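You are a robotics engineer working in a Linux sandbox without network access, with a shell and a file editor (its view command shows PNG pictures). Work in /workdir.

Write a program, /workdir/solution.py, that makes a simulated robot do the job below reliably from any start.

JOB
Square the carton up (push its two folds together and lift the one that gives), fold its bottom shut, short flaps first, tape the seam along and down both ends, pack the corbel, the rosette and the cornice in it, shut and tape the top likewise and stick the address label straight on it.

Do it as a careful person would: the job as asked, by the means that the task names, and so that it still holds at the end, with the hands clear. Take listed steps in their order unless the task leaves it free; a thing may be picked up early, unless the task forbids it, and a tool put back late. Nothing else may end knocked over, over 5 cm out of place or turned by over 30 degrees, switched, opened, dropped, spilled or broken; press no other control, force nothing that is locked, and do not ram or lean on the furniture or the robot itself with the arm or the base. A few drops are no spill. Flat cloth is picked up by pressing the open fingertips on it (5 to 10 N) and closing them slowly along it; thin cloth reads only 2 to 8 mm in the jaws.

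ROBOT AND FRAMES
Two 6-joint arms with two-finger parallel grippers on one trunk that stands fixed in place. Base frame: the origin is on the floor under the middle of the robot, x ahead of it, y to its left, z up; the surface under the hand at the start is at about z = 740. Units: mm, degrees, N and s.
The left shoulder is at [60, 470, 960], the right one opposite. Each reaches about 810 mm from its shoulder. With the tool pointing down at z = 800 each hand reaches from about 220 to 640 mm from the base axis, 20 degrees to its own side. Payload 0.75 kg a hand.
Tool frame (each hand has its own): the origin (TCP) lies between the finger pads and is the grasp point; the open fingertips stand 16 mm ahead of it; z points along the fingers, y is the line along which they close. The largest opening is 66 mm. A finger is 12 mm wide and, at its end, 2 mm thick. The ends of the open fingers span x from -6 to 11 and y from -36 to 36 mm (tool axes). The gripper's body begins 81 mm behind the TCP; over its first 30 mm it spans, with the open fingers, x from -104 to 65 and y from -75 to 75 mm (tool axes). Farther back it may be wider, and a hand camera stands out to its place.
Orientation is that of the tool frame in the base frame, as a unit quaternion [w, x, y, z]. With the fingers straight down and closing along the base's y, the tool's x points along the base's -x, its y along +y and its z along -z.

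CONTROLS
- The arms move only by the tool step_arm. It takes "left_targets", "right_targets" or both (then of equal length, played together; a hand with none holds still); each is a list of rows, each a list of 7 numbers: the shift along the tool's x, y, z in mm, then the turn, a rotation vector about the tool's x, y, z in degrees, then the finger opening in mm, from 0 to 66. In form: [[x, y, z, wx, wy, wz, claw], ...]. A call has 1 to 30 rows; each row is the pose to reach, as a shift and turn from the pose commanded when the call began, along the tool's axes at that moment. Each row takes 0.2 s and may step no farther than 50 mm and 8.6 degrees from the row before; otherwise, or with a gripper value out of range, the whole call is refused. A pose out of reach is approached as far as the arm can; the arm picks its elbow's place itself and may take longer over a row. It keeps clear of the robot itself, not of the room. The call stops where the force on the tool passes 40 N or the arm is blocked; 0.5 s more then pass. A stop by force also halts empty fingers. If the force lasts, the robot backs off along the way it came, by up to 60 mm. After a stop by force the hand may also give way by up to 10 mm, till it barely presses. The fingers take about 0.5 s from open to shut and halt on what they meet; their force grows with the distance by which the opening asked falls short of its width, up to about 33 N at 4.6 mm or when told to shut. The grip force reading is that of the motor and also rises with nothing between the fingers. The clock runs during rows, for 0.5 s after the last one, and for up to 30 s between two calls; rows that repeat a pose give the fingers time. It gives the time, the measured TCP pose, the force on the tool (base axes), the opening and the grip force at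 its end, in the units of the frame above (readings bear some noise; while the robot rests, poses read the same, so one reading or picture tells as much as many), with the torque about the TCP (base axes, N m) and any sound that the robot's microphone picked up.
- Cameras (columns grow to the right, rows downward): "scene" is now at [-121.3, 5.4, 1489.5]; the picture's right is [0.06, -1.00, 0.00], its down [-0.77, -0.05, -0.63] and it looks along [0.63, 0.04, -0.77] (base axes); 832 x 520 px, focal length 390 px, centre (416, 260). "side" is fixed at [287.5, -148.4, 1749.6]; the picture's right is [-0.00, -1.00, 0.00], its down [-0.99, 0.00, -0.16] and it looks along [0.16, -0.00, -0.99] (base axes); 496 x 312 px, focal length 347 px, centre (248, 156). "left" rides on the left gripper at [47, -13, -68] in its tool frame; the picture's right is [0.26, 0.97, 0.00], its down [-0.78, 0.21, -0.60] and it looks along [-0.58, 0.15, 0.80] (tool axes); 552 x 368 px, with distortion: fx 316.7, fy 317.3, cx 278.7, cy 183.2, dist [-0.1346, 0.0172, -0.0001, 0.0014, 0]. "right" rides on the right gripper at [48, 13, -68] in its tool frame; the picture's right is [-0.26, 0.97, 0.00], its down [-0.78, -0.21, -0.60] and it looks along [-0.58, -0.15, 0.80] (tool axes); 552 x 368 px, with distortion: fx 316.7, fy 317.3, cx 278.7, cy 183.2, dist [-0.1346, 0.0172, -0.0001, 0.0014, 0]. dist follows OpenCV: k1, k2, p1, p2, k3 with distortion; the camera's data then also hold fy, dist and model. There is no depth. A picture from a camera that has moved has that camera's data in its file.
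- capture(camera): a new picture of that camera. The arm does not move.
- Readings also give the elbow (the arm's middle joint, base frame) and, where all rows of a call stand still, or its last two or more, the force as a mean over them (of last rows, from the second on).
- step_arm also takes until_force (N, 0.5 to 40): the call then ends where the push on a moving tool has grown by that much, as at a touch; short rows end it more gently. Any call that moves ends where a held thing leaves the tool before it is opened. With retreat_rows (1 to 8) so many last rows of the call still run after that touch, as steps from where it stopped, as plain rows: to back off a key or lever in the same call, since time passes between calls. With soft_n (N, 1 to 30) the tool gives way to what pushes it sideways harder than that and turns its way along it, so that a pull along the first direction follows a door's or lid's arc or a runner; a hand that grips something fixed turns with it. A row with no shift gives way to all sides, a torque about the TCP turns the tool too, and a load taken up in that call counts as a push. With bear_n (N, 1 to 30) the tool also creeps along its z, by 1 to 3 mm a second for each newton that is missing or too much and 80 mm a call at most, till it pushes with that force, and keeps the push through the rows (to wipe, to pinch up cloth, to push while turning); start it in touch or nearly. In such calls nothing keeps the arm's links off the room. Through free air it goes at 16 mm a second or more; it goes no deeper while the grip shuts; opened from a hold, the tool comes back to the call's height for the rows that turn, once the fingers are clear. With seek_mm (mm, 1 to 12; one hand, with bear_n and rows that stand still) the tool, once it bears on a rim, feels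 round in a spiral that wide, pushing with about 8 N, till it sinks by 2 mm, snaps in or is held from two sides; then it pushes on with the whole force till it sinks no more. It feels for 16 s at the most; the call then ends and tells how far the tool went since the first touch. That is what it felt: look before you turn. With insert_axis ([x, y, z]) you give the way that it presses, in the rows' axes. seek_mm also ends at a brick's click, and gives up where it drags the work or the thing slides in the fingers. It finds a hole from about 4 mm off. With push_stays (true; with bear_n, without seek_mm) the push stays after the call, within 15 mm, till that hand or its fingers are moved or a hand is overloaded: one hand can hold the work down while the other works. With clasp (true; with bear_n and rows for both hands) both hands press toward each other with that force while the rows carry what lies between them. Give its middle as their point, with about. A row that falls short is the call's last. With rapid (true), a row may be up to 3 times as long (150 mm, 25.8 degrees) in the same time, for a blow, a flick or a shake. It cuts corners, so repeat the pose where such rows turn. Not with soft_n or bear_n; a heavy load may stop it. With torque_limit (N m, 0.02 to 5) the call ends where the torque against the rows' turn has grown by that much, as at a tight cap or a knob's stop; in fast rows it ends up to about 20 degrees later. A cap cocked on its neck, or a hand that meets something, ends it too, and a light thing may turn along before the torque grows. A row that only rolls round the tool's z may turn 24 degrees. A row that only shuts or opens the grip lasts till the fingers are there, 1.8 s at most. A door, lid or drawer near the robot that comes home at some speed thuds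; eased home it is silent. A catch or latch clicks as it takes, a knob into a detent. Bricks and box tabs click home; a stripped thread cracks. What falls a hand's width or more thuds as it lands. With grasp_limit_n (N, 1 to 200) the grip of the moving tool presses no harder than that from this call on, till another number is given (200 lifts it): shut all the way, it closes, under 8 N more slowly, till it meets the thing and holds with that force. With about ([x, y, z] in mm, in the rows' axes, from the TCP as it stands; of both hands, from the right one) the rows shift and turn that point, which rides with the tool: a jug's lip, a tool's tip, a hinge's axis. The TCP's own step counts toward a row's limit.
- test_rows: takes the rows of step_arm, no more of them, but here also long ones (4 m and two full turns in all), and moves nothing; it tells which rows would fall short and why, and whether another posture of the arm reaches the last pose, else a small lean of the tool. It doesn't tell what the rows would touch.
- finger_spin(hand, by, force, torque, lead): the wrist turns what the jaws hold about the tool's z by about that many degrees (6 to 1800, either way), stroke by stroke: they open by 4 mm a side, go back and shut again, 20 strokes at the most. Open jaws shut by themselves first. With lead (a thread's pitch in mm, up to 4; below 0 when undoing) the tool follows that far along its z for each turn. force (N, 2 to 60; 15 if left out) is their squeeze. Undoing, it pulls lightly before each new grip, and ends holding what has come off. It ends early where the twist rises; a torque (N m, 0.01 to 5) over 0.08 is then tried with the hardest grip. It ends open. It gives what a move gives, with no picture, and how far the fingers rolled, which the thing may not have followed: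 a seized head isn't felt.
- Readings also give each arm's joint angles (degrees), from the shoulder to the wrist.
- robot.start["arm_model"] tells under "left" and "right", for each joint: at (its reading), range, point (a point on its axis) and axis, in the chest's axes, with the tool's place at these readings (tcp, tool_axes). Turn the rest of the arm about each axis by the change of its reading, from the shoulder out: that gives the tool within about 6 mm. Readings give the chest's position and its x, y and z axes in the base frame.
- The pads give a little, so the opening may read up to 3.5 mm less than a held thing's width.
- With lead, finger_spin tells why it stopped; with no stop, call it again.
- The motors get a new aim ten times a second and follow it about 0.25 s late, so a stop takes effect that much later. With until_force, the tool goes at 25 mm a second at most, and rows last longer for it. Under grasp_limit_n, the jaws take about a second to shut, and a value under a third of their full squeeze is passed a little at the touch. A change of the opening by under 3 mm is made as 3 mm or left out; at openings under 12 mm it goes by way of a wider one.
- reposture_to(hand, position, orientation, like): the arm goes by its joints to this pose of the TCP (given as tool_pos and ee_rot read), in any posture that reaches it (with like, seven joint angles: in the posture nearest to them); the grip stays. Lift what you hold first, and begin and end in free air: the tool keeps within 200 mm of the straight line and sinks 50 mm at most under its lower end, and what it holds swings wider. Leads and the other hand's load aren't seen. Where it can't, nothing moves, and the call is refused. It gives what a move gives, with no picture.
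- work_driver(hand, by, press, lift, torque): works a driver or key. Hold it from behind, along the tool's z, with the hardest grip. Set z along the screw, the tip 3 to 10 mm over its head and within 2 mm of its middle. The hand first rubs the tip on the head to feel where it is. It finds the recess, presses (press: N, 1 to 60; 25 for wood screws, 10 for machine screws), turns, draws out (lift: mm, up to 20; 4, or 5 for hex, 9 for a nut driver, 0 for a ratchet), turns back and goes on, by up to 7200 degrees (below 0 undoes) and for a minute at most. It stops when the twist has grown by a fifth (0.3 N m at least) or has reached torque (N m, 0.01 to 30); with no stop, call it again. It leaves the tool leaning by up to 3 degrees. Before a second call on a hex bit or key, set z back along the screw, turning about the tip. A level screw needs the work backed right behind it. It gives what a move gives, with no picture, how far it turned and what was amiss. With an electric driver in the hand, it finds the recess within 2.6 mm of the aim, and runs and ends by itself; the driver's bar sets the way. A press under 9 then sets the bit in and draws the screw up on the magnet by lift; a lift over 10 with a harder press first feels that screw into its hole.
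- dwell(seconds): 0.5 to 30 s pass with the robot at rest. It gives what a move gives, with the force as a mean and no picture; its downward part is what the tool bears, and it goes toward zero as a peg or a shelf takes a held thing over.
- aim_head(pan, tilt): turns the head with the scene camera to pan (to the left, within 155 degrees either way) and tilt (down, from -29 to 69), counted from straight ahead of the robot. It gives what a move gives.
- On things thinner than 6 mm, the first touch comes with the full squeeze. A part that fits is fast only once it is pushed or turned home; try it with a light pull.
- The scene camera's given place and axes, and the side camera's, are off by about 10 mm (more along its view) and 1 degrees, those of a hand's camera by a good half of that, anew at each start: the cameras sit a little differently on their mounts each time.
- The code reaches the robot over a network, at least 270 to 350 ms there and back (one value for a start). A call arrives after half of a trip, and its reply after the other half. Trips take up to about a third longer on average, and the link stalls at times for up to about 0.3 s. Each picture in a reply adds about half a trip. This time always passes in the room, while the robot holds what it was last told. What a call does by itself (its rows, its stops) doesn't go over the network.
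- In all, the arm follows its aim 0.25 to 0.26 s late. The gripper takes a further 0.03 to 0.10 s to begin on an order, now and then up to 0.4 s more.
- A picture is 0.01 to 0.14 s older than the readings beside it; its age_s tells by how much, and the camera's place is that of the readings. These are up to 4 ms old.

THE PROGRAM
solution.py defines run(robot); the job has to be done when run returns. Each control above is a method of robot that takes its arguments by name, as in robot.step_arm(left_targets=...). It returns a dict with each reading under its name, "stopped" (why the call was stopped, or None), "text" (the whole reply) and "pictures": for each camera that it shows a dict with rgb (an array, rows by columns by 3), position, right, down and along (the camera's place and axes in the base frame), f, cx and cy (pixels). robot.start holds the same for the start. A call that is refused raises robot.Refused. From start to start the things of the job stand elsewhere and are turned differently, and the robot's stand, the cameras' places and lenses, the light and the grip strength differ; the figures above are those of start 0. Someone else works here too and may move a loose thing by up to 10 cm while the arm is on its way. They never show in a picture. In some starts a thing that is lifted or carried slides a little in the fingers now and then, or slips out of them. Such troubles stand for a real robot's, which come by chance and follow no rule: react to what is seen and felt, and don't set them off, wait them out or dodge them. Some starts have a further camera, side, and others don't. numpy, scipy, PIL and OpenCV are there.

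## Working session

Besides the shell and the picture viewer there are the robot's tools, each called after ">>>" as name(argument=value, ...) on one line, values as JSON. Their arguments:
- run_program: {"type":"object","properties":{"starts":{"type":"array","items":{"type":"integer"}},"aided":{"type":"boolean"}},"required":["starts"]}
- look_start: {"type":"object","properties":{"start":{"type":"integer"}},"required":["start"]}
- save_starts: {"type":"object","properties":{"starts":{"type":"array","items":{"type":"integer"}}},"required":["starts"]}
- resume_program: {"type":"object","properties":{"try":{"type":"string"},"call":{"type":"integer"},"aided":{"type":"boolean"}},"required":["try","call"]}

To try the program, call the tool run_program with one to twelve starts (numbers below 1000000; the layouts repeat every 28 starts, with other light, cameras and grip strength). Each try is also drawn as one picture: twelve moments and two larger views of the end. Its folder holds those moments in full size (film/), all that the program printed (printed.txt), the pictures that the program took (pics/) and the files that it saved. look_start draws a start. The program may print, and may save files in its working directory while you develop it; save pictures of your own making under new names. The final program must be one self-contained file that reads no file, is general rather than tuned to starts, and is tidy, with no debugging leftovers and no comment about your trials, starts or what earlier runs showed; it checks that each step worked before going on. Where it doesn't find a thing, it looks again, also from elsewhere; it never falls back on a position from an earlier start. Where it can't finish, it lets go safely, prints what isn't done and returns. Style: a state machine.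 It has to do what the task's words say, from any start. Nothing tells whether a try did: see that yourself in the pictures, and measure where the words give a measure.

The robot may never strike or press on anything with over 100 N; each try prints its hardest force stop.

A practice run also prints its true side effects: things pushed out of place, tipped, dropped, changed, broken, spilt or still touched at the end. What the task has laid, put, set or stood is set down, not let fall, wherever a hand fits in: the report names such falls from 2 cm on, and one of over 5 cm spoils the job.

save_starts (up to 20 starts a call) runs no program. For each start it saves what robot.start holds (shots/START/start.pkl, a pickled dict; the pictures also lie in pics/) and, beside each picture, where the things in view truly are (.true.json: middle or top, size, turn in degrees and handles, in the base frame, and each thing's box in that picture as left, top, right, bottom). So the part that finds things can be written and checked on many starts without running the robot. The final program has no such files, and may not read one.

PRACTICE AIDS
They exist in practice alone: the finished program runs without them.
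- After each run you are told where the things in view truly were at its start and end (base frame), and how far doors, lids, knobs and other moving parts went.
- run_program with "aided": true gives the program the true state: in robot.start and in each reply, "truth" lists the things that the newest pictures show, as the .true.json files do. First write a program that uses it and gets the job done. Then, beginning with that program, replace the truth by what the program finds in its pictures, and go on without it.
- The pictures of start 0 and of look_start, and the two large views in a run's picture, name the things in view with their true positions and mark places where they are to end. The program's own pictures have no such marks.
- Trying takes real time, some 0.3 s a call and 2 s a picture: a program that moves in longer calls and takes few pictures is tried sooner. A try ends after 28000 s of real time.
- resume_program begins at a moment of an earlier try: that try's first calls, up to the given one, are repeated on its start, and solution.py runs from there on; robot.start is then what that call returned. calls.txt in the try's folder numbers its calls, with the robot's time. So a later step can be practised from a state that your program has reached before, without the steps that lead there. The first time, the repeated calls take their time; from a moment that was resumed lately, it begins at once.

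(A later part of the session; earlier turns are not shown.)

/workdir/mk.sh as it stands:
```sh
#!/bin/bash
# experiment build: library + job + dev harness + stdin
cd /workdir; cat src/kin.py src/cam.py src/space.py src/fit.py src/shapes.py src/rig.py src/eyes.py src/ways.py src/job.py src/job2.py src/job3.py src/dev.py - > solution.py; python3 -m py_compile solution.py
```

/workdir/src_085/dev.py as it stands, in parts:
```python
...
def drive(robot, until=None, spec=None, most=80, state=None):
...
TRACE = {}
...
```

```bash
cd /workdir; cat src/job.py
```

```text
REST = {"left": tip((330, 400, 1030), aim(-10, 10)), "right": tip((330, -490, 1030), aim(0, 10))}
HEIGHT = {"carton": TABLE, "gun": TABLE + 29, "cornice": TABLE, "rosette": TABLE, "corbel": TABLE, "label": TABLE + 75}
SLOT = {"corbel": (0, -130), "rosette": (55, 0), "cornice": (0, 115)}
WIDTH = {"corbel": 42.0, "rosette": 52.0, "cornice": 44.0}
SHIFTS = {"corbel": (0, -14, 14, -26), "rosette": (0, -8, -14), "cornice": (0, -18, 18, -34)}
# For packing each piece: the grasp's shift and lean, the fingertips' place along the carton and under its rim, their tilt.
PACKING = {"corbel": (24, 14, 52, -60, 14), "rosette": (21, 12, -6, -70, 0), "cornice": (37, 26, -1, -63, 0)}
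# The height of the standing carton's middle, by whether it is upright.
MIDDLE = {False: TABLE + 124, True: TABLE + 51}
# The angles that the flaps of an end may have, by how many of its long flaps have been folded.
FOLDS = ((UPRIGHT, (90, 0, 0, 0), (0, 90, 0, 0), (90, 90, 0, 0)), ((90, 90, 48, 0),), ((90, 90, 48, 48), SHUT))
LYING = pose(np.zeros(3), np.c_[-EY, EZ, -EX])
CAMERA_STAND = pose(vec(30, 0, -85))
GUN_DROOP, GUN_HEEL = 42, vec(13, 0, -29)
GUN_GRASP, GUN_HOLD = pose(vec(-192, 32, 1)), pose(vec(-195, 32, -3), from_rotvec(vec(1, -47, -3)) @ aim(180))


class Grasp:
    """A way to take a piece by its long sides: from which end, how far along it, and how askew, leant and tilted."""

    def __init__(self, hand, end, shift, askew, lean, tilt):
        self.hand, self.end, self.shift, self.askew, self.lean, self.tilt = hand, end, shift, askew, lean, tilt
        self.height = 6.0 + 32 * abs(cs(tilt)[1]) + 0.04 * lean
        self.cost = abs(askew) / 2.5 + abs(lean - 12) / 7 + abs(tilt) / 1.2 + abs(shift) / 9

    def on(self, place):
        s, n = self.shift * vec(*cs(self.end))
        return Frame(place).tip(s, n, self.height, self.end + self.askew, self.lean, 0, self.tilt)

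    def holding(self, foot, heading):
        """The tool's pose with the piece standing level at foot, the fingers leaning toward heading."""
        return Frame(placed(*foot, heading)).tip(self.shift, 0, self.height, 0, self.lean)


def opened(angle):
    """The pose, on the flat carton's place, of the lying carton whose short walls have risen by an angle."""
    c, s = cs(angle)
    return pose(vec(0, 75 - 76.5 * c, 76.5 * s)) @ LYING


def over_deck(arm, T):
    """A pose raised as far as the robot keeps its fingers from its own deck."""
    q = arm.joints(T)
    return T if q is None or T[0, 3] > 190 else raised(T, max(0.0, DECK + 8 - tip_of(forward(arm.hand, q)[0])[2]))


class Job:
    """The state machine: each state does a step, checks it and names the next state."""

    def __init__(self, robot):
        self.rig = Rig(robot)
        self.eyes = Eyes(self.rig)
        self.ways = Ways(self.rig, self.eyes)
        self.left, self.right = self.rig.left, self.rig.right
        self.state, self.failed, self.visits, self.failures = "survey", None, Counter(), Counter()
        self.upright, self.folded, self.flaps_bent, self.gun_shelved = False, 0, False, True
        self.packed, self.doubts = [], []
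        self.ajar = self.carried = self.grasp = self.gun_home = self.gun_hold = self.label_grasp = None

    def step(self):
        """Runs one state. One that fails leads to recovery, and one that keeps failing to giving up."""
        state = self.state
        self.visits[state] += 1
        try:
            if self.visits[state] > 15:
                raise Trouble("there is no headway")
            self.state = getattr(self, state)()
        except Exception as trouble:
            self.report(trouble)
            self.failures[state] += 1
            self.failed = self.failed if state in ("recover", "give_up") else state
            self.state = "done" if state == "give_up" else "recover" if self.failures[state] < 4 else "give_up"

    def report(self, trouble):
        print(f"{self.state.replace('_', ' ')}: {trouble}")

    # Looking

    def rest(self, *hands):
        for hand in hands or SIDE:
            if gap(self.rig.arms[hand].want, REST[hand])[0] > 30:
                self.ways.transit(hand, REST[hand], grip=66, within=8)

    def view_from(self, hand, point, back=190.0, height=950.0):
        """Holds a hand's camera where it overlooks a point."""
        heading = bearing(hand, point)
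        radius = np.clip(np.hypot(*(point - shoulder(hand))[:2]) - back, 230, 470)
        self.ways.transit(hand, tip((*(shoulder(hand)[:2] + radius * vec(*cs(heading))), height), aim(heading, 14)), grip=66, within=8)

    def vantages(self):
        """Takes one picture of the table after another, from ever other places."""
        self.rest()
        for pan, tilt in ((-8, 53), (-25, 48), (10, 48)):
            self.rig.robot.aim_head(pan=pan, tilt=tilt)
            yield self.eyes.glance("scene")
        self.rig.robot.aim_head(pan=-8, tilt=53)
        for hand, point in (("right", (560, -450)), ("right", (480, -150)), ("left", (520, 0)), ("left", (300, 0))):
            self.view_from(hand, vec(*point, TABLE), 260, 1000)
            yield self.eyes.glance(hand)
            self.rest()

    def find(self, *names):
        missing = list(names)
        for name in names:
            self.eyes.forget(name)
        for _ in self.vantages():
            missing = [name for name in missing if not (self.eyes.search(name, HEIGHT[name])
                                                        or name in ITEMS and self.eyes.search(name, DECK))]
            if not missing:
                return
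        raise Trouble("cannot find the " + ", the ".join(missing))

    def survey(self):
        for hand in SIDE:
            if not self.eyes.calibrate(hand, Camera(self.rig.robot.start["pictures"][hand])):
                self.rest(hand)
                self.eyes.calibrate(hand, self.rig.look(hand))
        self.find(*SOUGHT)
        for hand in SIDE:
            self.view_from(hand, self.eyes.places["carton"][:3, 3])
            if "carton" not in self.eyes.look(hand, *SOUGHT):
                raise Trouble("the carton is not where it was seen")
            self.rest(hand)
        self.eyes.look("scene", *SOUGHT)
        self.gun_home = Frame(self.eyes.places["gun"]).T
        self.ways.edge = Chart(self.eyes.view, TABLE, [ROBOT_DECK]).near_edge()
        self.ways.back = max([self.ways.edge + 465] + [self.eyes.places[name][0, 3] + 70 for name in ITEMS])
        return "clear_table"

    # Handling the pieces

    def choose_grasp(self, name, place, hands, shifts, leans, usable):
        grasps = [Grasp(*g) for g in itertools.product(hands, range(0, 360, 90 if name == "rosette" else 180), shifts,
                                                       (0, -7, 7, -14, 14), leans, (0, -6, 6))]
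        table, *others = self.ways.obstacles(None, name)
        near, close = [[s for s in others if clearance(place[None, None, :3, 3], [s]) < d] for d in (280, 80)]
        strained = None
        for grasp in sorted(grasps, key=lambda g: g.cost):
            hand, T = grasp.hand, grasp.on(place)
            arm, poses = self.rig.arms[hand], [T, T @ CAMERA_STAND, T @ pose(-40 * EZ)]
            if clearance(apply(T, OPEN_FINGERS)[None], close) > 5 and all(at_ease(arm, P, 3.5) for P in poses[:2]) \
                    and self.ways.room(hand, [T], 66, [table], False) > 12 and self.ways.room(hand, poses, 66, near).min() > 5 \
                    and usable(grasp):
                if all(at_ease(arm, P) for P in poses[:2]):
                    return grasp
                strained = strained or grasp
        return strained

    def sight(self, hand, name, stand):
        """Brings a hand to the pose that stand gives for a thing's place, and makes sure of that place from there."""
        for _ in range(3):
            self.ways.transit(hand, stand(self.eyes.places[name]), grip=66, within=4)
            if not self.eyes.look(hand, name):
                break
            if gap(self.rig.arms[hand].at, stand(self.eyes.places[name]))[0] < 25:
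                return True
        self.find(name)
        return False

    def take(self, name, grasp):
        """Picks a piece up; False if it turns out to be elsewhere."""
        rig, hand, arm = self.rig, grasp.hand, self.rig.arms[grasp.hand]
        if not self.sight(hand, name, lambda place: grasp.on(place) @ CAMERA_STAND):
            return False
        rig.go(**{hand: grasp.on(self.eyes.places[name]) @ pose(vec(5, 0, -48))}, speed=100, within=3)
        self.eyes.look(hand, name)
        T = over_deck(arm, grasp.on(self.eyes.places[name]))
        rig.go(**{hand: T @ pose(-30 * EZ)}, speed=80, within=1)
        stop = rig.move(**{hand: T}, speed=60, hold=1, may_stop=True) or (inv(arm.at) @ T)[2, 3] > 7
        if not stop:
            rig.settle(hand, within=3, rounds=2)
        if stop or not WIDTH[name] - 6 < rig.fingers(hand, 0) < WIDTH[name] + 8:
            rig.fingers(hand, 66)
            rig.move(**{hand: arm.want @ pose(-60 * EZ)}, speed=80)
            self.eyes.forget(name)
            raise Trouble(f"the grip missed the {name}")
        hold = inv(grasp.holding(np.zeros(3), grasp.end))
        arm.cargo, arm.load = apply(hold, np.vstack([s.corners for s in ITEMS[name].solids])), 1.0
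        self.carried, self.grasp = name, grasp
        self.eyes.forget(name)
        rig.go(**{hand: lifted(arm, arm.want, 45)}, speed=100, within=9)
        return True

    def put(self, hand, T):
        """Sets what a hand holds down at T, coming from above."""
        arm = self.rig.arms[hand]
        self.rig.go(**{hand: raised(T, 14)}, speed=90)
        self.rig.move(**{hand: over_deck(arm, T)}, speed=40, hold=1, may_stop=True)
        self.unload(arm)
        self.rig.fingers(hand, 66)

    def unload(self, arm):
        self.carried, arm.cargo, arm.load = None, np.zeros((0, 3)), 0.0

    def parking(self, name, grasp):
        """The heading at which a hand can stand a piece in its slot on the deck; None if there is none."""
        hand = grasp.hand
        solids = [s for other, T in self.eyes.places.items() if other in ITEMS and other != name and T[2, 3] > DECK - 20
                  for s in [block((-55, 55), (-26, 26), (0, 40)).moved(T)]]
        for askew in (0, 18, -18, 34, -34, 50, -50, 66, -66):
            T = grasp.holding(vec(*SLOT[name], DECK), askew - 90 * SIDE[hand])
            poses = [T, T @ CAMERA_STAND, raised(T @ CAMERA_STAND, 100)]
            if all(at_ease(self.rig.arms[hand], P) for P in poses) and self.ways.room(hand, poses, 66, solids).min() > 10:
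                return askew - 90 * SIDE[hand]
        return None

    def park(self, name, grasp):
        hand, foot = grasp.hand, vec(*SLOT[name], DECK)
        self.eyes.relax(hand)
        heading = self.parking(name, grasp) or -120 * SIDE[hand]
        T = grasp.holding(foot, heading)
        self.ways.transit(hand, lifted(self.rig.arms[hand], T, 55), within=9)
        if self.rig.arms[hand].opening < WIDTH[name] - 8:
            raise Trouble(f"the {name} slipped out")
        self.put(hand, T)
        self.eyes.expect(name, placed(*foot, heading - grasp.end), lying(6, 4 + 0.6 * abs(grasp.askew)))
        self.rig.go(**{hand: [T @ pose(-50 * EZ), T @ CAMERA_STAND]}, speed=120, within=9)
        self.eyes.look(hand, name)

    def parking_grasp(self, name, place):
        return self.choose_grasp(name, place, SIDE, SHIFTS[name], (2, 8, 14, 20, 26, 32, 38, 42, 46, 50),
                                 lambda grasp: self.parking(name, grasp))

    def pusher(self, name, place, direction, length):
        """A hand, and its pose beside a piece, from which the fingertips can push it that far in a direction."""
        way, solids = vec(*cs(direction), 0), self.ways.obstacles(None)
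        for aside, lean, askew, hand in itertools.product((0, -13, 13), (26, 36, 44, 50), (0, 45, -45, 90, -90), SIDE):
            line = place[:3, 3] + aside * np.cross(EZ, way) + 12 * EZ - 100 * way
            start = placed(*(line + (nearest(ITEMS[name].at(place), line, way[None])[0] - 13) * way), direction)
            arm, T = self.rig.arms[hand], Frame(start).tip(0, 0, 2, askew, lean, 0, -askew / 4.5)
            poses = [T, raised(T, 55), shifted(T, (length + 13) * way)]
            if all(at_ease(arm, P, 3) for P in poses) and self.ways.room(hand, poses[:2], 0, solids).min() > 0:
                return hand, inv(place) @ T
        return None

    def shove(self, name):
        """Pushes a piece that no grasp fits along the table to where one does."""
        rig, place, solids = self.rig, self.eyes.places[name], self.ways.obstacles(None, name)
        corners, choices = np.vstack([s.corners for s in ITEMS[name].at(place)]) + 4 * EZ, []
        for direction, length in itertools.product(range(70, 291, 20), (30, 60)):
            way = length * vec(*cs(direction), 0)
            room = clearance(np.array([corners + way * u for u in (0.5, 1)]), solids[1:]).min()
            pusher = room > 0 and corners[:, 0].mean() + way[0] > self.ways.edge + 45 and self.pusher(name, place, direction, length)
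            if pusher:
                grasp = self.parking_grasp(name, shifted(place, way))
                choices.append((0.3 * min(room, 15) - (grasp.cost if grasp else 30 + 0.1 * way[0]), way, *pusher))
        if not choices:
            raise Trouble(f"the {name} is out of reach")
        _, way, hand, stand = max(choices, key=lambda choice: choice[0])
        if not self.sight(hand, name, lambda place: raised(place @ stand, 55)):
            return
        place = self.eyes.places[name]
        rig.go(**{hand: raised(place @ stand, 50)}, grips={hand: 0}, hold=2)
        rig.go(**{hand: place @ stand}, speed=60)
        end = shifted(place @ stand, way + 13 * unit(way))
        rig.move(**{hand: end}, speed=50, hold=1)
        rig.go(**{hand: [shifted(end, -12 * unit(way)), lifted(rig.arms[hand], end, 70)]}, speed=80, within=9)
        self.eyes.expect(name, shifted(place, 0.85 * way), lying(14, 18))
        self.rest()
        if not self.eyes.look("scene", name):
            self.find(name)

    def fetch(self, name, grasp):
        """Brings a piece to its slot on the deck or, without a grasp for it, nearer to where there is one."""
        if grasp is None:
            self.rest()
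            self.shove(name)
        else:
            self.rest(self.rig.other(grasp.hand).hand)
            if self.take(name, grasp):
                self.park(name, grasp)

    def clear_table(self):
        """Stands the pieces on the robot's deck, out of the carton's way."""
        waiting = [name for name in ITEMS if self.eyes.places[name][2, 3] < DECK - 20]
        if not waiting:
            return "lay_out"
        grasps = {name: self.parking_grasp(name, self.eyes.places[name]) for name in waiting}
        name = min(waiting, key=lambda name: grasps[name].cost if grasps[name] else 99)
        self.fetch(name, grasps[name])
        return "clear_table"

    # Squaring the carton up

    def lane(self):
        """How far to the left the carton has to be for the right hand to fit between it and the tape gun."""
        return np.clip(max(s.corners[:, 1].max() for s in GUN.at(self.eyes.places["gun"])) + 318, -125, -85)

    def lay_out(self):
        """Slides the flat carton, under the fingertips of both hands, to where there is room round it."""
        rig, eyes = self.rig, self.eyes
        self.rest()
        if "carton" not in eyes.look("scene", "carton", "gun", "label"):
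            self.find("carton")
        feeder, y = FEEDER.moved(eyes.places["label"]).corners, self.lane()
        x_right = min(440, feeder[:, 0].min() - 142) if feeder[:, 1].max() > y - 195 else 440
        x_left, start = max(x_right, 432), eyes.places["carton"]
        goal = placed(max((x_left + x_right) / 2, self.ways.edge + 90), y, TABLE, math.degrees((x_right - x_left) / 360))
        if gap(start, goal)[0] < 18 and gap(start, goal)[1] < 6:
            return "square_up"
        middle = placed(min(start[0, 3], goal[0, 3]), y, TABLE, heading_of(goal))
        places = [start] + dense([start, middle, goal], 12, 2)
        spots = {"left": vec(0, 140, 9), "right": vec(0, -110, 10.5)}
        paths = {hand: [easiest(rig.arms[hand], apply(T, spots[hand])) for T in places] for hand in SIDE}
        for hand in SIDE:
            self.ways.transit(hand, paths[hand][0] @ pose(-20 * EZ), grip=30)
        rig.drag(paths, 8)
        rig.move(raised(self.left.want, 60), raised(self.right.want, 60))
        eyes.expect("carton", goal, lying(15, 5))
        return "lay_out"

    @staticmethod
    def backing(place, n, z):
        """The left fingertips beside the flat carton's left fold."""
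        return Frame(place).tip(0, 183 + n, z, -90, 38, -90)

    def square_up(self):
        """Pushes the two folds together, lifts the right one till it gives, and carries it up over its wall."""
        rig, left, right = self.rig, self.left, self.right
        stands = {"left": self.backing, "right": lambda place, n, z: Frame(place).tip(0, -183.5 - n, 3 + z, 90, 40)}
        places = {}
        for hand, stand in stands.items():
            if not self.sight(hand, "carton", lambda place: stand(place, 35, 60)):
                return "lay_out"
            places[hand] = self.eyes.places["carton"]
        rig.go(*[stands[hand](places[hand], 10, 14) for hand in SIDE], grips={"left": 0, "right": 50}, speed=80)
        for hand in SIDE:
            rig.touch(hand, stands[hand](places[hand], 10, 3), (0, 0, -2), 15)
        across = Frame(places["left"]).vector(0, 1, 0)
        left.push, right.push = -4 * across - 3 * EZ, 4 * across
        rig.move(shifted(left.want, -4 * across), shifted(right.want, 16 * across + 0.5 * EZ), speed=25, hold=2)
        anchor, fold, held = left.want, tip_of(right.at), right.want[:3, :3]
        span = np.linalg.norm(fold - tip_of(left.at))
        for angle, force in ((0, 6), (4, 6), (8, 6), (12, 7), (12, 10), (12, 13), (13, 16), (14, 19), (15, 22)):
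            c, s = cs(angle)
            right.push = force * (c * across - s * EZ)
            left.push = -right.push - 3 * EZ
            rig.move(anchor, tip(fold + 2 * across + span * ((1 - c) * across + s * EZ) - 2 * EZ, held), speed=40, hold=2,
                     may_stop=True)
            if np.linalg.norm(tip_of(right.at) - tip_of(left.at)) < span - 9:
                break
        else:
            raise Trouble("the fold does not give")
        hinge = fold + 150 * across - 4 * EZ
        for angle in (45, 60, 75, 87):
            c, s = cs(angle)
            right.push = 5 * unit((210 + 150 * c) * across - 150 * s * EZ)
            left.push = -right.push * (1, 1, 0) - 2 * EZ
            rig.move(anchor, tip(hinge + 150 * (s * EZ - c * across), held), speed=40)
        return self.hold_open(Frame(places["left"]), anchor)

    def reopen(self):
        """Takes the raised fold of a carton that has sunk back between the open right fingers, and pushes it up again."""
        rig, left, right = self.rig, self.left, self.right

        def flat():
            return Frame(self.eyes.places["carton"] @ inv(opened(self.ajar)))

        def fork(angle, back):
            (c, s), (k, m) = cs(angle), cs(angle / 2)
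            depth = 15 * k / m - back
            return flat().tip(0, depth * k - 30 - 154 * c, 3 + 153 * s - depth * m, 90, 90 - max(angle / 2, 22), 90)
        self.ways.transit("left", self.backing(flat().T, 35, 60), grip=66, within=4)
        self.eyes.align("left", "carton")
        self.ways.transit("right", fork(self.ajar, 85), grip=66, within=4)
        self.eyes.align("right", "carton")
        rig.go(self.backing(flat().T, 10, 14), fork(self.ajar, 20), grips={"left": 0, "right": 50}, speed=80)
        rig.touch("left", self.backing(flat().T, 10, 3), (0, 0, -2), 15)
        across = flat().vector(0, 1, 0)
        anchor, left.push = shifted(left.want, -6 * across), -3 * across - 3 * EZ
        rig.move(anchor, fork(self.ajar, 10), grips={"right": 30}, speed=25, hold=2)
        for angle in np.linspace(self.ajar, 87, 5):
            c, s = cs(angle)
            right.push = 6 * unit((210 + 150 * c) * across - 150 * s * EZ)
            left.push = -right.push * (1, 1, 0) - 2 * EZ
            rig.move(anchor, fork(angle, 0), speed=40)
        return self.hold_open(flat(), anchor)

    def hold_open(self, flat, anchor):
        """Has the right hand alone hold the carton open, by bearing down on its upright wall."""
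        left, right, across = self.left, self.right, flat.vector(0, 1, 0)
        right.push, left.push = 3 * across - 12 * EZ, np.zeros(3)
        self.rig.move(anchor, right.want, hold=2)
        place = placed(*(tip_of(left.at) - 183 * across)[:2], TABLE, flat.heading)
        self.rig.move(left=[shifted(anchor, 25 * across + 25 * EZ), shifted(anchor, 50 * across + 110 * EZ)], speed=70)
        self.eyes.expect("carton", place @ opened(90), lying(4, 2), carton(UPRIGHT, UPRIGHT, 1))
        if not self.eyes.look("scene", "carton"):
            raise Trouble("the carton has not opened")
        return "wedge"

    def wedge(self):
        """Folds the first short bottom flap part way in, so that the carton cannot fall flat again."""
        rig, place = self.rig, self.eyes.places["carton"]

        def finger(angle, off):
            d, z = swing(angle, 55, off)
            return tip(apply(place, (d - 106.5, 10, 44 + z)), aim(angle / 7 - 25, 72))
        fold = [finger(angle, 3) for angle in range(0, 91, 15)]
        self.ways.transit("left", raised(finger(0, 45), 50), grip=0)
        rig.go(finger(0, 25))
        self.eyes.glance("left")
        rig.move(fold, speed=60, hold=1)
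        rig.move(fold[-2:1:-1] + [finger(20, 30), raised(finger(0, 45), 60)], speed=90)
        self.right.push = np.zeros(3)
        away = Frame(place).vector(1, 0, 0)
        rig.move(right=[shifted(self.right.want, 40 * away + 20 * EZ), shifted(self.right.want, 90 * away + 90 * EZ)], speed=60)
        self.eyes.expect("carton", shifted(place, 8 * away), lying(6, 3), carton((40, 0, 0, 0), UPRIGHT, 7))
        self.rest("left")
        if not self.eyes.look("scene", "carton"):
            raise Trouble("the carton has not stayed open")
        return "stand_up"

    def stand(self):
        """The place where the carton stands upside down to have its short flaps creased."""
        x = max(378, self.ways.edge + 62)
        return placed(x, -85 - 1.8 * (x - 378), MIDDLE[False], -65)

    def bench(self):
        """The place to shut and tape the carton."""
        x = max(378, self.ways.edge + 65)
        return placed(x, -125, MIDDLE[self.upright], -41 - 0.26 * (x - 378))

    def stand_up(self):
        """Pinches the wall that lies on top at its bottom flap and stands the carton on its other end."""
        rig, right = self.rig, self.right

        def pinch(place, back=0.0):
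            lean = 90 - min(18.0, 0.25 * back)
            return tip(apply(place, (9, 75.5 + 0.12 * max(back - 80, 0), 36 + back)), aim(heading_of(place) + 90, lean, -90))
        self.ways.transit("right", pinch(self.eyes.places["carton"], 120), grip=66, within=4)
        self.eyes.align("right", "carton")
        place, goal = self.eyes.places["carton"], self.stand()
        rig.go(right=pinch(place, 105), speed=80)
        rig.go(right=[pinch(place, back) for back in (75, 50, 25, 0)], speed=80, grips={"right": 50})
        rig.fingers("right", 0)
        start, end = tip_of(right.want), apply(goal, (9, 75.5, 36))
        h0, h1 = heading_of(place) + 90, heading_of(goal) + 90
        path = [lifted(right, tip(start + (end - start) * u, aim(h0 + (h1 - h0) * u, 90 * np.clip(1.125 - u / 0.8, 0, 1), -90)),
                       70 * math.sin(math.pi * u) ** 0.6 + 15 * u) for u in np.linspace(0, 0.999, 21)[1:]]
        right.load = 0.9
        rig.go(right=path, speed=100)
        rig.touch("right", tip(end + 3 * EZ, aim(h1, 0, -90)), (0, 0, -1.5))
        right.load = 0.0
        self.eyes.expect("carton", goal, lying(6, 3))
        if not self.eyes.look("scene", "carton"):
            raise Trouble("the carton does not stand")
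        return "crease_first"
```

```bash
cd /workdir; ./mk.sh <<'E'
def run(robot):
    for k in ('lay_seam', 'fold_far_flap'): TRACE[k]=('scene',)
    drive(robot)
E
cat src/job2.py
```

```text
    # Folding an end shut

    def rim(self):
        """Coordinates on the carton, from the level of its upper hinges."""
        return Frame(self.eyes.places["carton"], 48)

    def box(self, upper):
        """The shape of the standing carton with its upper flaps at these angles."""
        return carton(upper, SHUT if self.upright else UPRIGHT)

    def see_carton(self, upper=None, doubt=(3, 2)):
        """Makes sure that the carton stands about where it was left, and with its flaps as they are meant to be."""
        eyes = self.eyes
        if upper:
            eyes.shapes["carton"] = self.box(upper)
        eyes.loosen("carton", lying(*doubt, 0.1))
        if not eyes.look("scene", "carton"):
            raise Trouble("the carton is not as it should be")

    def pinch_wall(self, side=-1):
        """Takes a long wall and its upright flap between the right fingers, unless they hold it already."""
        def pinch(z):
            return self.rim().tip(5, 76.5 * side, z, 90 + 90 * side)
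        if self.right.grip:
            self.ways.transit("right", pinch(115), grip=66, within=4)
            self.eyes.align("right", "carton")
            self.rig.go(right=pinch(85), speed=80, within=4)
            self.rig.go(right=pinch(-10), speed=80, grips={"right": 50}, within=3)
        elif self.rim().local(tip_of(self.right.at))[2] > -6:
            self.right.push = np.zeros(3)
            self.rig.fingers("right", 20)
            self.rig.go(right=raised(self.right.at, -10 - self.rim().local(tip_of(self.right.at))[2]), speed=60, within=3)
        if self.right.grip and self.rig.fingers("right", 0) > 9:
            raise Trouble("the fingers do not pinch the wall")

    def astray(self, goal):
        """Whether the carton stands too far from a place to be worked on there."""
        place = self.eyes.places["carton"]
        return gap(place, goal)[0] > 22 or abs(wrap(heading_of(place) - heading_of(goal), 180)) > 9

    def hold_at(self, goal, side=-1):
        """Has the right hand hold the carton by a wall, standing at goal."""
        self.pinch_wall(side)
        if self.astray(goal):
            self.swing_carton(goal, 0)
            self.see_carton()

    def swing_carton(self, goal, by):
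        """Lifts the carton a little by the wall that the right hand pinches, turns it and sets it down at goal."""
        rig, start = self.rig, Frame(self.eyes.places["carton"]).T
        hold, by = inv(start) @ self.right.want, by + wrap(heading_of(goal) - heading_of(start), 180)
        path = [placed(*(start[:3, 3] + u * (goal - start)[:3, 3] * (1, 1, 0)), heading_of(start) + u * by) @ hold
                for u in np.linspace(0, 1, math.ceil(abs(by) / 7) + 2)]
        self.right.push = np.zeros(3)
        rig.go(right=[raised(T, 13) for T in path], speed=120, within=3)
        rig.touch("right", raised(path[-1], 2), (0, 0, -1.5))
        self.eyes.expect("carton", goal, lying(5, 3))

    def spread(self, side):
        """Bends a long flap outward with the left hand, so that the short flaps pass it."""
        def finger(n, z):
            return self.rim().tip(-55, side * n, z, 0, 20)
        self.ways.transit("left", finger(30, 105), grip=0, within=4)
        self.rig.go(finger(35, 55), within=4)
        self.left.push = self.rim().vector(0, 4 * side, 0)
        self.rig.move(finger(96, 50), speed=50, hold=1)
        self.left.push = np.zeros(3)
        self.rig.move([finger(50, 55), finger(40, 105)], speed=80)

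    def crease(self, n, squaring):
        """Folds the near short flap in with the left hand and nips it against its wall, so that it stays shut."""
        rig, left, right = self.rig, self.left, self.right

        def straddle(inward, z):
            return self.rim().tip(inward - 105, n, z, 0, 15, 90)

        def folding(angle, radius, off):
            inward, z = swing(angle, radius, off)
            return straddle(inward - 34, z - 13)
        if self.flaps_bent:
            self.spread(-np.sign(self.rim().local(tip_of(right.at))[1]))
        self.flaps_bent = True
        self.ways.transit("left", folding(0, 70, 45), grip=66, within=4)
        rig.go(folding(0, 50, 28))
        for angles in ((15, 30, 45), (60, 75, 90)):
            c, s = cs(angles[-1])
            left.push, right.push = 2.5 * self.rim().vector(c, 0, -s), self.rim().vector(-squaring, 0, 0)
            rig.move([folding(angle, 46, 3) for angle in angles], right.want, speed=60)
            if gap(left.at, left.want)[0] > 20:
                raise Trouble("the short flap jams")
        left.push, right.push = -2 * EZ, np.zeros(3)
        rig.move(straddle(9, -35), right.want, speed=50)
        rig.fingers("left", 16)
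        self.flaps_bent = False
        return [straddle(9, -35), straddle(9, 15), straddle(-45, 70), straddle(-85, 110)]

    def let_go(self, hand, way, opening=66):
        self.rig.arms[hand].push = np.zeros(3)
        self.rig.fingers(hand, opening)
        self.rig.move(**{hand: way}, speed=100)

    def crease_first(self):
        self.hold_at(self.stand(), 1)
        self.let_go("left", self.crease(-25, 2))
        self.swing_carton(self.stand(), -180)
        self.see_carton((0, 90, 0, 0))
        return "crease_second"

    def crease_second(self):
        self.let_go("left", self.crease(15, 1))
        self.swing_carton(self.bench(), 0)
        self.see_carton((90, 90, 0, 0))
        return "fold_long"

    def fold_far_flap(self, s=-60.0):
        """Folds the farther long flap down with the left hand, and holds it."""
        rig, left = self.rig, self.left

        def folding(angle, radius, off):
            inward, z = swing(angle, radius, off)
            return self.rim().tip(s, 75 - inward, z, 0, 32, 0, -15)
        self.ways.transit("left", folding(0, 95, 55), grip=0, within=4)
        self.eyes.align("left", "carton")
        rig.go(folding(0, 60, 30))
        force, self.flaps_bent = 5.0, True
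        for angles in ((0, 15), (30,), (45,), (60,), (75, 90)):
            way = -self.rim().vector(0, *cs(angles[-1]))
            for again in range(4):
                left.push = force * way
                rig.move([folding(angle, 61 - angle / 11, 5) for angle in angles[-1 if again else 0:]], speed=60, hold=min(again, 1))
                lag = way @ (tip_of(left.want) - tip_of(left.at))
                force = np.clip(force + 0.15 * lag, 4, 12)
                if lag < 12:
                    break
            else:
                raise Trouble("the long flap jams")
        left.push, self.folded, self.flaps_bent = -10 * EZ, max(self.folded, 1), False
        rig.move(left.want, hold=2)

    def fold_near_flap(self, rim):
        """Folds the nearer long flap down with the right hand; the left one then takes both flaps over."""
        rig, left, right = self.rig, self.left, self.right

        def folding(angle, radius, off):
            inward, z = swing(angle, radius, off)
            return rim.tip(60, inward - 50, z, -90, 0, -90)
        rig.move(right=folding(0, 52, 12), speed=80)
        for angles in ((15, 30), (45, 60), (75, 90)):
            c, s = cs(angles[-1])
            right.push = 2.8 * rim.vector(0, c, -s)
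            rig.move(right=[folding(angle, 50, 3) for angle in angles], speed=60)
        right.push, self.folded = -8 * EZ, 2
        rig.move(right=right.want, hold=2)
        left.push = np.zeros(3)
        rig.move(self.rim().tip(-60, 15, 18, 0, 32), speed=60)
        rig.go(self.rim().tip(-60, 0, 15, 0, 32), grips={"left": 56})
        rig.press("left", self.rim().tip(-60, 0, 5, 0, 32), 10)
        right.push = np.zeros(3)
        rig.go(right=lifted(right, shifted(right.want, rim.vector(30, 0, 0)), 60), within=9)
        self.rest("right")
        self.see_carton(SHUT, (5, 3))

    def fold_long_flaps(self, s):
        """Folds both long flaps; the right hand, which pinches the nearer wall, holds the carton for the first."""
        self.fold_far_flap(s)
        rim = self.rim()
        rim.T = shifted(rim.T, rim.vector(0, rim.local(tip_of(self.right.at))[1] + 76.5, 0))
        self.let_go("right", rim.tip(50, -76, 50, -90, 0, -90), 50)
        self.fold_near_flap(rim)
        return "tape"

    def fold_long(self):
        self.hold_at(self.bench())
        return self.fold_long_flaps(-60)

    def refold(self):
        """Presses down again the long flaps that have sprung up."""
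        if self.astray(self.bench()):
            self.slide_carton(self.bench())
            self.rig.go(*[lifted(arm, arm.want, 110) for arm in (self.left, self.right)], within=9)
            self.rest("right")
        self.fold_far_flap()
        self.ways.transit("right", self.rim().tip(60, -62, 100, -90, 0, -90), grip=50, within=4)
        self.fold_near_flap(self.rim())
        return "tape"

    # Taping

    def gun_arc(self, home):
        """The tool's poses as it tips the lying gun up about its roller: first pivoting in the fingers, then with them.

        Where the arm is at its limits, the gun is taken askew or drawn nearer meanwhile.
        """
        def poses(askew, draw):
            place = home @ placed(*GUN_GRASP[:3, 3], askew) @ pose(-GUN_GRASP[:3, 3])
            for angle in (0, 8, 16, 25, 34, GUN_DROOP, 52, 61, 70):
                held = min(angle, GUN_DROOP)
                x, y, z = [(GUN_HEEL + turn(EY, a) @ (GUN_GRASP[:3, 3] - GUN_HEEL))[k] for k, a in enumerate((held, held, angle))]
                yield place @ pose(vec(x, y, z) + vec(-draw, 0, 0.15) * (angle - held), turn(EY, angle - held) @ aim(180))
        for askew, draw in sorted(itertools.product(range(-18, 19, 2), (0, 1, 2, 3)), key=lambda way: abs(way[0]) + 3 * way[1]):
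            path = list(poses(askew, draw))
            if self.right.follow(path + [raised(path[-1], 40)], self.right.joints(raised(path[0], 110)))[0] > 4:
                return path
        raise Trouble("the tape gun is out of reach")

    def take_gun(self):
        """Picks the gun up by its handle, so that it hangs from the fingers at the angle for taping."""
        rig, right, eyes = self.rig, self.right, self.eyes
        if not any(self.sight("right", "gun", lambda place: raised(self.gun_arc(Frame(place).T)[0], 110)) for _ in range(3)):
            raise Trouble("the tape gun does not stay put")
        if self.gun_shelved and gap(self.gun_home, eyes.places["gun"])[0] > 25:
            self.gun_home = Frame(eyes.places["gun"]).T
        path = self.gun_arc(Frame(eyes.places["gun"]).T)
        rig.go(right=raised(path[0], 35), speed=100, grips={"right": 56})
        rig.go(right=path[0], speed=80, within=3)
        if not 17 < rig.fingers("right", 0, grasp_limit_n=16) < 30:
            raise Trouble("the grip missed the tape gun")
        eyes.forget("gun")
        self.gun_shelved, right.load = False, 1.5
        rig.move(right=path[1:6], speed=80, hold=1)
        rig.fingers("right", 0, grasp_limit_n=200)
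        self.carried, self.gun_hold = "gun", GUN_HOLD
        right.load, right.cargo = 3.0, apply(inv(GUN_HOLD), np.vstack([s.corners for s in GUN.solids]))
        rig.move(right=path[6:] + [raised(path[-1], 40)], speed=100)

    def hold_gun(self, place):
        self.gun_hold = inv(place) @ self.right.at
        self.right.point = inv(self.gun_hold)[:3, 3]

    def see_gun(self, doubt, sure, *sources):
        """Whether the gun shows in the right hand; it is then known better how it sits there.

        The roller's place is taken as known along the direction sure.
        """
        eyes, right = self.eyes, self.right
        place, sure = right.at @ inv(self.gun_hold), np.r_[sure, 0, 0, 0]
        spread = lever(place[:3, 3] - right.at[:3, 3]) @ along(right.at[:3, :3]) @ np.diag(doubt * vec(1, 0.7, 1, 1.2, 1.4, 1.2))
        P = spread @ spread.T
        eyes.expect("gun", place, P - np.outer(P @ sure, P @ sure) / (sure @ P @ sure + 2))
        seen = [name for source in sources for name in eyes.look(source, "carton", "gun")]
        self.hold_gun(eyes.places.pop("gun"))
        return "gun" in seen

    def tape(self):
        """Rolls the tape up the far end, along the seam and down the near end, and tears it off."""
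        rig, left, right, lag = self.rig, self.left, self.right, np.zeros(3)

        def gun(s, z, pitch):
            """The roller at a point over the seam; the gun is canted so that pressing keeps it against the hand."""
            c, k = cs(pitch)
            axes = np.c_[(k, 0, -c), (c, 0, k), (0, -1, 0)] @ turn(EY, np.interp(pitch, (-30, 20, 60), (0, 2, 4)))
            return self.rim().T @ pose(vec(s, 0, 3 + z) - lag, axes) @ self.gun_hold

        def roller():
            return apply(inv(self.rim().T) @ right.at, right.point) - 3 * EZ

        def roll(push, *stations, **options):
            right.push = self.rim().vector(*push)
            rig.move(right=[gun(*station) for station in stations], **options)

        def correct(shift):
            self.hold_gun(shifted(right.at @ inv(self.gun_hold), self.rim().vector(*shift)))

        def feel(push, station):
            """Bears on a face, which tells by how much the gun gives in the fingers."""
            way = vec(1, 0, -0.5) if push[0] < 0 else unit(push)
            for _ in range(3):
                roll(push, station, speed=40, hold=2)
                given = (roller() - vec(station[0], 0, station[1])) @ push / (way @ push)
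                correct(-way * np.clip(given, -20, 20))
                if given * (way @ unit(push)) < 4:
                    break
            lag[1] = np.clip(lag[1] + 0.5 * roller()[1], -15, 15)

        def steer(sure, trust):
            """Looks where the roller is on the face that it touches; trust is what counts of that along s, n and z."""
            before = roller()
            self.see_gun(2.5, self.rim().vector(*sure), "scene")
            correct((before - roller()) * (1 - vec(*trust)))

        def lay(push, start, *stations):
            """Rolls along a face, and once more and harder if that is not heard to pay tape out."""
            for more in (1.0, 1.35):
                rig.sounds = []
                feel(more * vec(*push), start)
                roll(more * vec(*push), start, *stations, speed=40)
                if right.opening < 15:
                    raise Trouble("the tape gun slipped out")
                if "rip" in rig.sounds:
                    break

        def on_top(s, z=11):
            return s, z, np.interp(s, (-88, -48, -5, 35, 88), (18, 12, 6, -6, 0))

        def lay_seam(start, end):
            """Rolls along the seam in stretches; before each, a roller that has strayed is lifted back onto the seam."""
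            for _ in range(math.ceil((start - end) / 45) + 2):
                lay((0, 0, -5.5), on_top(start), on_top(max(start - 55, end)))
                steer(EZ, (0.75, 0.85, 0))
                start, aside = roller()[:2]
                if abs(aside) > 7:
                    roll((0, 0, 0), on_top(start + 6, 19), speed=60, hold=1)
                    start += 6
                if start < end + 18:
                    return start
            raise Trouble("the roller does not roll along")

        def to_edge(push, stations, beyond):
            """Rolls on till the face ends."""
            for station in stations:
                roll(push, station, speed=40, hold=1)
                if beyond(*roller()):
                    return station
            raise Trouble("the roller does not come over the edge")
        self.take_gun()
        self.ways.transit("right", gun(150, 22, -28), within=3)
        if not self.see_gun(4, np.zeros(3), "scene", "left"):
            raise Trouble("the tape gun is not in the hand")
        rig.go(right=gun(140, -38, -30))
        feel((-3.5, 0, 0), (121, -41, -30))
        steer(EX, (0, 1, 0.6))
        lay((-5.5, 0, 0), (121, -41, -30), (121, -6, -30))
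        height = to_edge((-5.5, 0, 0), [(121, z, -32) for z in range(7, 48, 7)], lambda s, n, z: s < 106)[1]
        roll((0, 0, 0), (95, height, -28), speed=180)
        roll((0, 0, 0), on_top(99, 20), speed=100)
        feel((0, 0, -3.5), on_top(99))
        steer(EZ, (0.8, 1, 0))
        reached = lay_seam(97, 38)
        left.push = np.zeros(3)
        rig.move(self.rim().tip(-60, 0, 28, 0, 32), speed=60)
        rig.go([self.rim().tip(-60, 50, 30, 0, 32), self.rim().tip(-55, 52, 30, -50, 55)], grips={"left": 0})
        rig.press("left", self.rim().tip(-55, 52, 13, -50, 55), 13)
        lay_seam(reached, -92)
        to_edge((0, 0, -5.5), [(s, 11, 20) for s in range(-100, -160, -8)], lambda s, n, z: s < -111 or z < 2)
        lag[:] = 0
        roll((0, 0, 0), (-132, 4, 25), (-138, 0, 55), (-138, -18, 62), speed=70)
        rig.settle("right", within=4, rounds=2)
        steer(EX, (0, 1, 0.4))
        roll((0, 0, 0), (-131, -18, 62), speed=70)
        feel((3.5, 0, 0), (-121, -18, 62))
        lay((5.5, 0, 0), (-121, -18, 62), (-121, -54, 62))
        if roller()[2] > -45:
            roll((5.5, 0, 0), (-121, -64, 62), speed=40, hold=1)
        roll((0, 0, 0), (-135, -55, 55), (-170, 10, 20), (-140, 90, 0), speed=60)
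        left.push, right.point = np.zeros(3), np.zeros(3)
        rig.move([raised(left.want, 15), shifted(left.want, self.rim().vector(-30, 90, 70))], speed=100)
        self.rest("left")
        self.put_gun_back()
        return "check_tape"

    def put_gun_back(self):
        rig, right = self.rig, self.right
        self.eyes.relax("right")
        path = self.gun_arc(self.gun_home)[::-1]
        self.ways.transit("right", raised(path[0], 40), within=4)
        rig.move(right=path[:4], speed=100)
        right.load = 1.5
        rig.move(right=path[4:], speed=60, hold=1, grasp_limit_n=16)
        self.unload(right)
        rig.fingers("right", 56, grasp_limit_n=200)
        rig.go(right=raised(right.want, 110), grips={"right": 66}, within=9)
        self.eyes.expect("gun", self.gun_home, lying(8, 6))
        if not self.eyes.look("right", "gun"):
            self.find("gun")
        self.gun_shelved = gap(self.gun_home, self.eyes.places["gun"])[0] < 25

    def tape_tint(self, spots):
        """For each four spots (s, z) of the seam's line: how much more orange than the card beside it the last picture shows them."""
        view, rim = self.eyes.view, self.rim()
        points = np.array([[rim.point(s, n, z) for n in (-10, -5, 0, 5, 10, -52, -46, -40, 40, 46, 52)] for s, z in spots])
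        tints = view.camera.sample(points, view.log) @ np.float32([1, 0, -1])
        tints[view.camera.sample(points, view.free) < 0.5] = np.nan
        return (tints[:, :5].mean(1) - np.fmin(tints[:, 5:8].mean(1), tints[:, 8:].mean(1))).reshape(-1, 4).mean(1)

    def check_tape(self):
        """Looks at the seam and at both ends."""
        self.rest()
        self.see_carton(SHUT, (8, 4))
        gaps = self.tape_tint([(s, 4) for s in range(-94, 96, 4)]) < 0.2
        for hand, end in (("right", 1), ("left", -1)):
            self.ways.transit(hand, lifted(self.rig.arms[hand], self.rim().tip(205 * end, 0, 0, 90 + 90 * end), 45), within=9)
            self.eyes.align(hand, "carton")
            gaps = np.r_[gaps, self.tape_tint([(108 * end, z) for z in range(-10, -42, -4)]) < 0.08]
            self.rest(hand)
        if gaps.any():
            if self.failures["check_tape"] < 2:
                raise Trouble("the tape does not run all the way")
            self.doubts.append(f"the tape on the {'top' if self.upright else 'bottom'} does not look complete")
        self.failures["check_tape"] = 0
        return "take_label" if self.upright else "turn_over"

    # Turning the carton over

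    @staticmethod
    def clasp(middle, heading, lean, roll=0.0, half=108.0):
        """The poses of both hands with their fingertips on the carton's ends."""
        ends, half = Frame(placed(*middle, heading)), half + 5 * cs(lean)[0]
        return ends.tip(-half, 0, 0, 0, lean, roll), ends.tip(half, 0, 0, 180, lean, -roll)

    def carry(self, force, *stations, **options):
        """Takes both hands through clasping poses while they press toward each other."""
        way = vec(*cs(stations[-1][1]), 0)
        self.left.push, self.right.push = force * way, -force * way
        self.rig.move(*zip(*[self.clasp(*station) for station in stations]), **options)

    def stands(self):
        return self.rim().point(0, 0, -51), self.rim().heading

    def slide_carton(self, place):
        """Clasps the carton by its ends and slides it to a place."""
        for hand, T in zip(SIDE, self.clasp(*self.stands(), 35, 0, 175)):
            self.ways.transit(hand, lifted(self.rig.arms[hand], T, 90), grip=66, within=4)
            self.eyes.align(hand, "carton")
        (start, heading), goal, turned = self.stands(), place[:3, 3] - 3 * EZ, heading_of(place)
        self.rig.go(*zip(self.clasp(start + 60 * EZ, heading, 35, 0, 140), self.clasp(start, heading, 35, 0, 125)))
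        self.carry(5, (start, heading, 35), speed=30)
        for part in np.split(np.linspace(0, 1, 13)[1:], 3):
            self.carry(5, *[(start + (goal - start) * u, heading + (turned - heading) * u, 35) for u in part], speed=60)
        self.carry(0, (goal, turned, 35, 0, 125))
        self.eyes.expect("carton", place, lying(14, 4))
        self.see_carton()

    def turn_over(self):
        """Brings the carton square to the robot and turns it over between the hands."""
        rig, clasp, carry, spot = self.rig, self.clasp, self.carry, (max(395, self.ways.edge + 85), self.lane())
        self.slide_carton(placed(*spot, MIDDLE[False], -90))
        start, heading = self.stands()
        rig.go(*zip(*[clasp(start + 30 * EZ, heading, lean, roll, 140) for lean, roll in
                      ((50, 0), (70, 0), (70, -45), (70, -90), (70, -135), (70, -180))]))
        rig.go(*clasp(start, heading, 70, -180, 123))
        carry(8, (start, heading, 70, -180), speed=30)
        top, low = vec(*spot, 925), vec(*spot, TABLE + 53)
        carry(8, (start + 30 * EZ, heading, 70, -180), (top, -90, 90, -180), speed=80)
        carry(8, *[(top, -90, 90, roll) for roll in range(-170, 1, 10)], speed=130)
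        carry(8, (top, -90, 70), (low + 15 * EZ, -90, 70), speed=80)
        carry(8, (low, -90, 70), speed=30)
        carry(0, (low + 5 * EZ, -90, 70, 0, 126), speed=60)
        rig.go(*clasp(low + 150 * EZ, -90, 60, 0, 160), within=9)
        self.eyes.expect("carton", placed(*spot, MIDDLE[True], -90), lying(10, 4), carton(UPRIGHT, SHUT))
        self.see_carton()
        self.upright, self.folded = True, 0
        return "to_bench"
```

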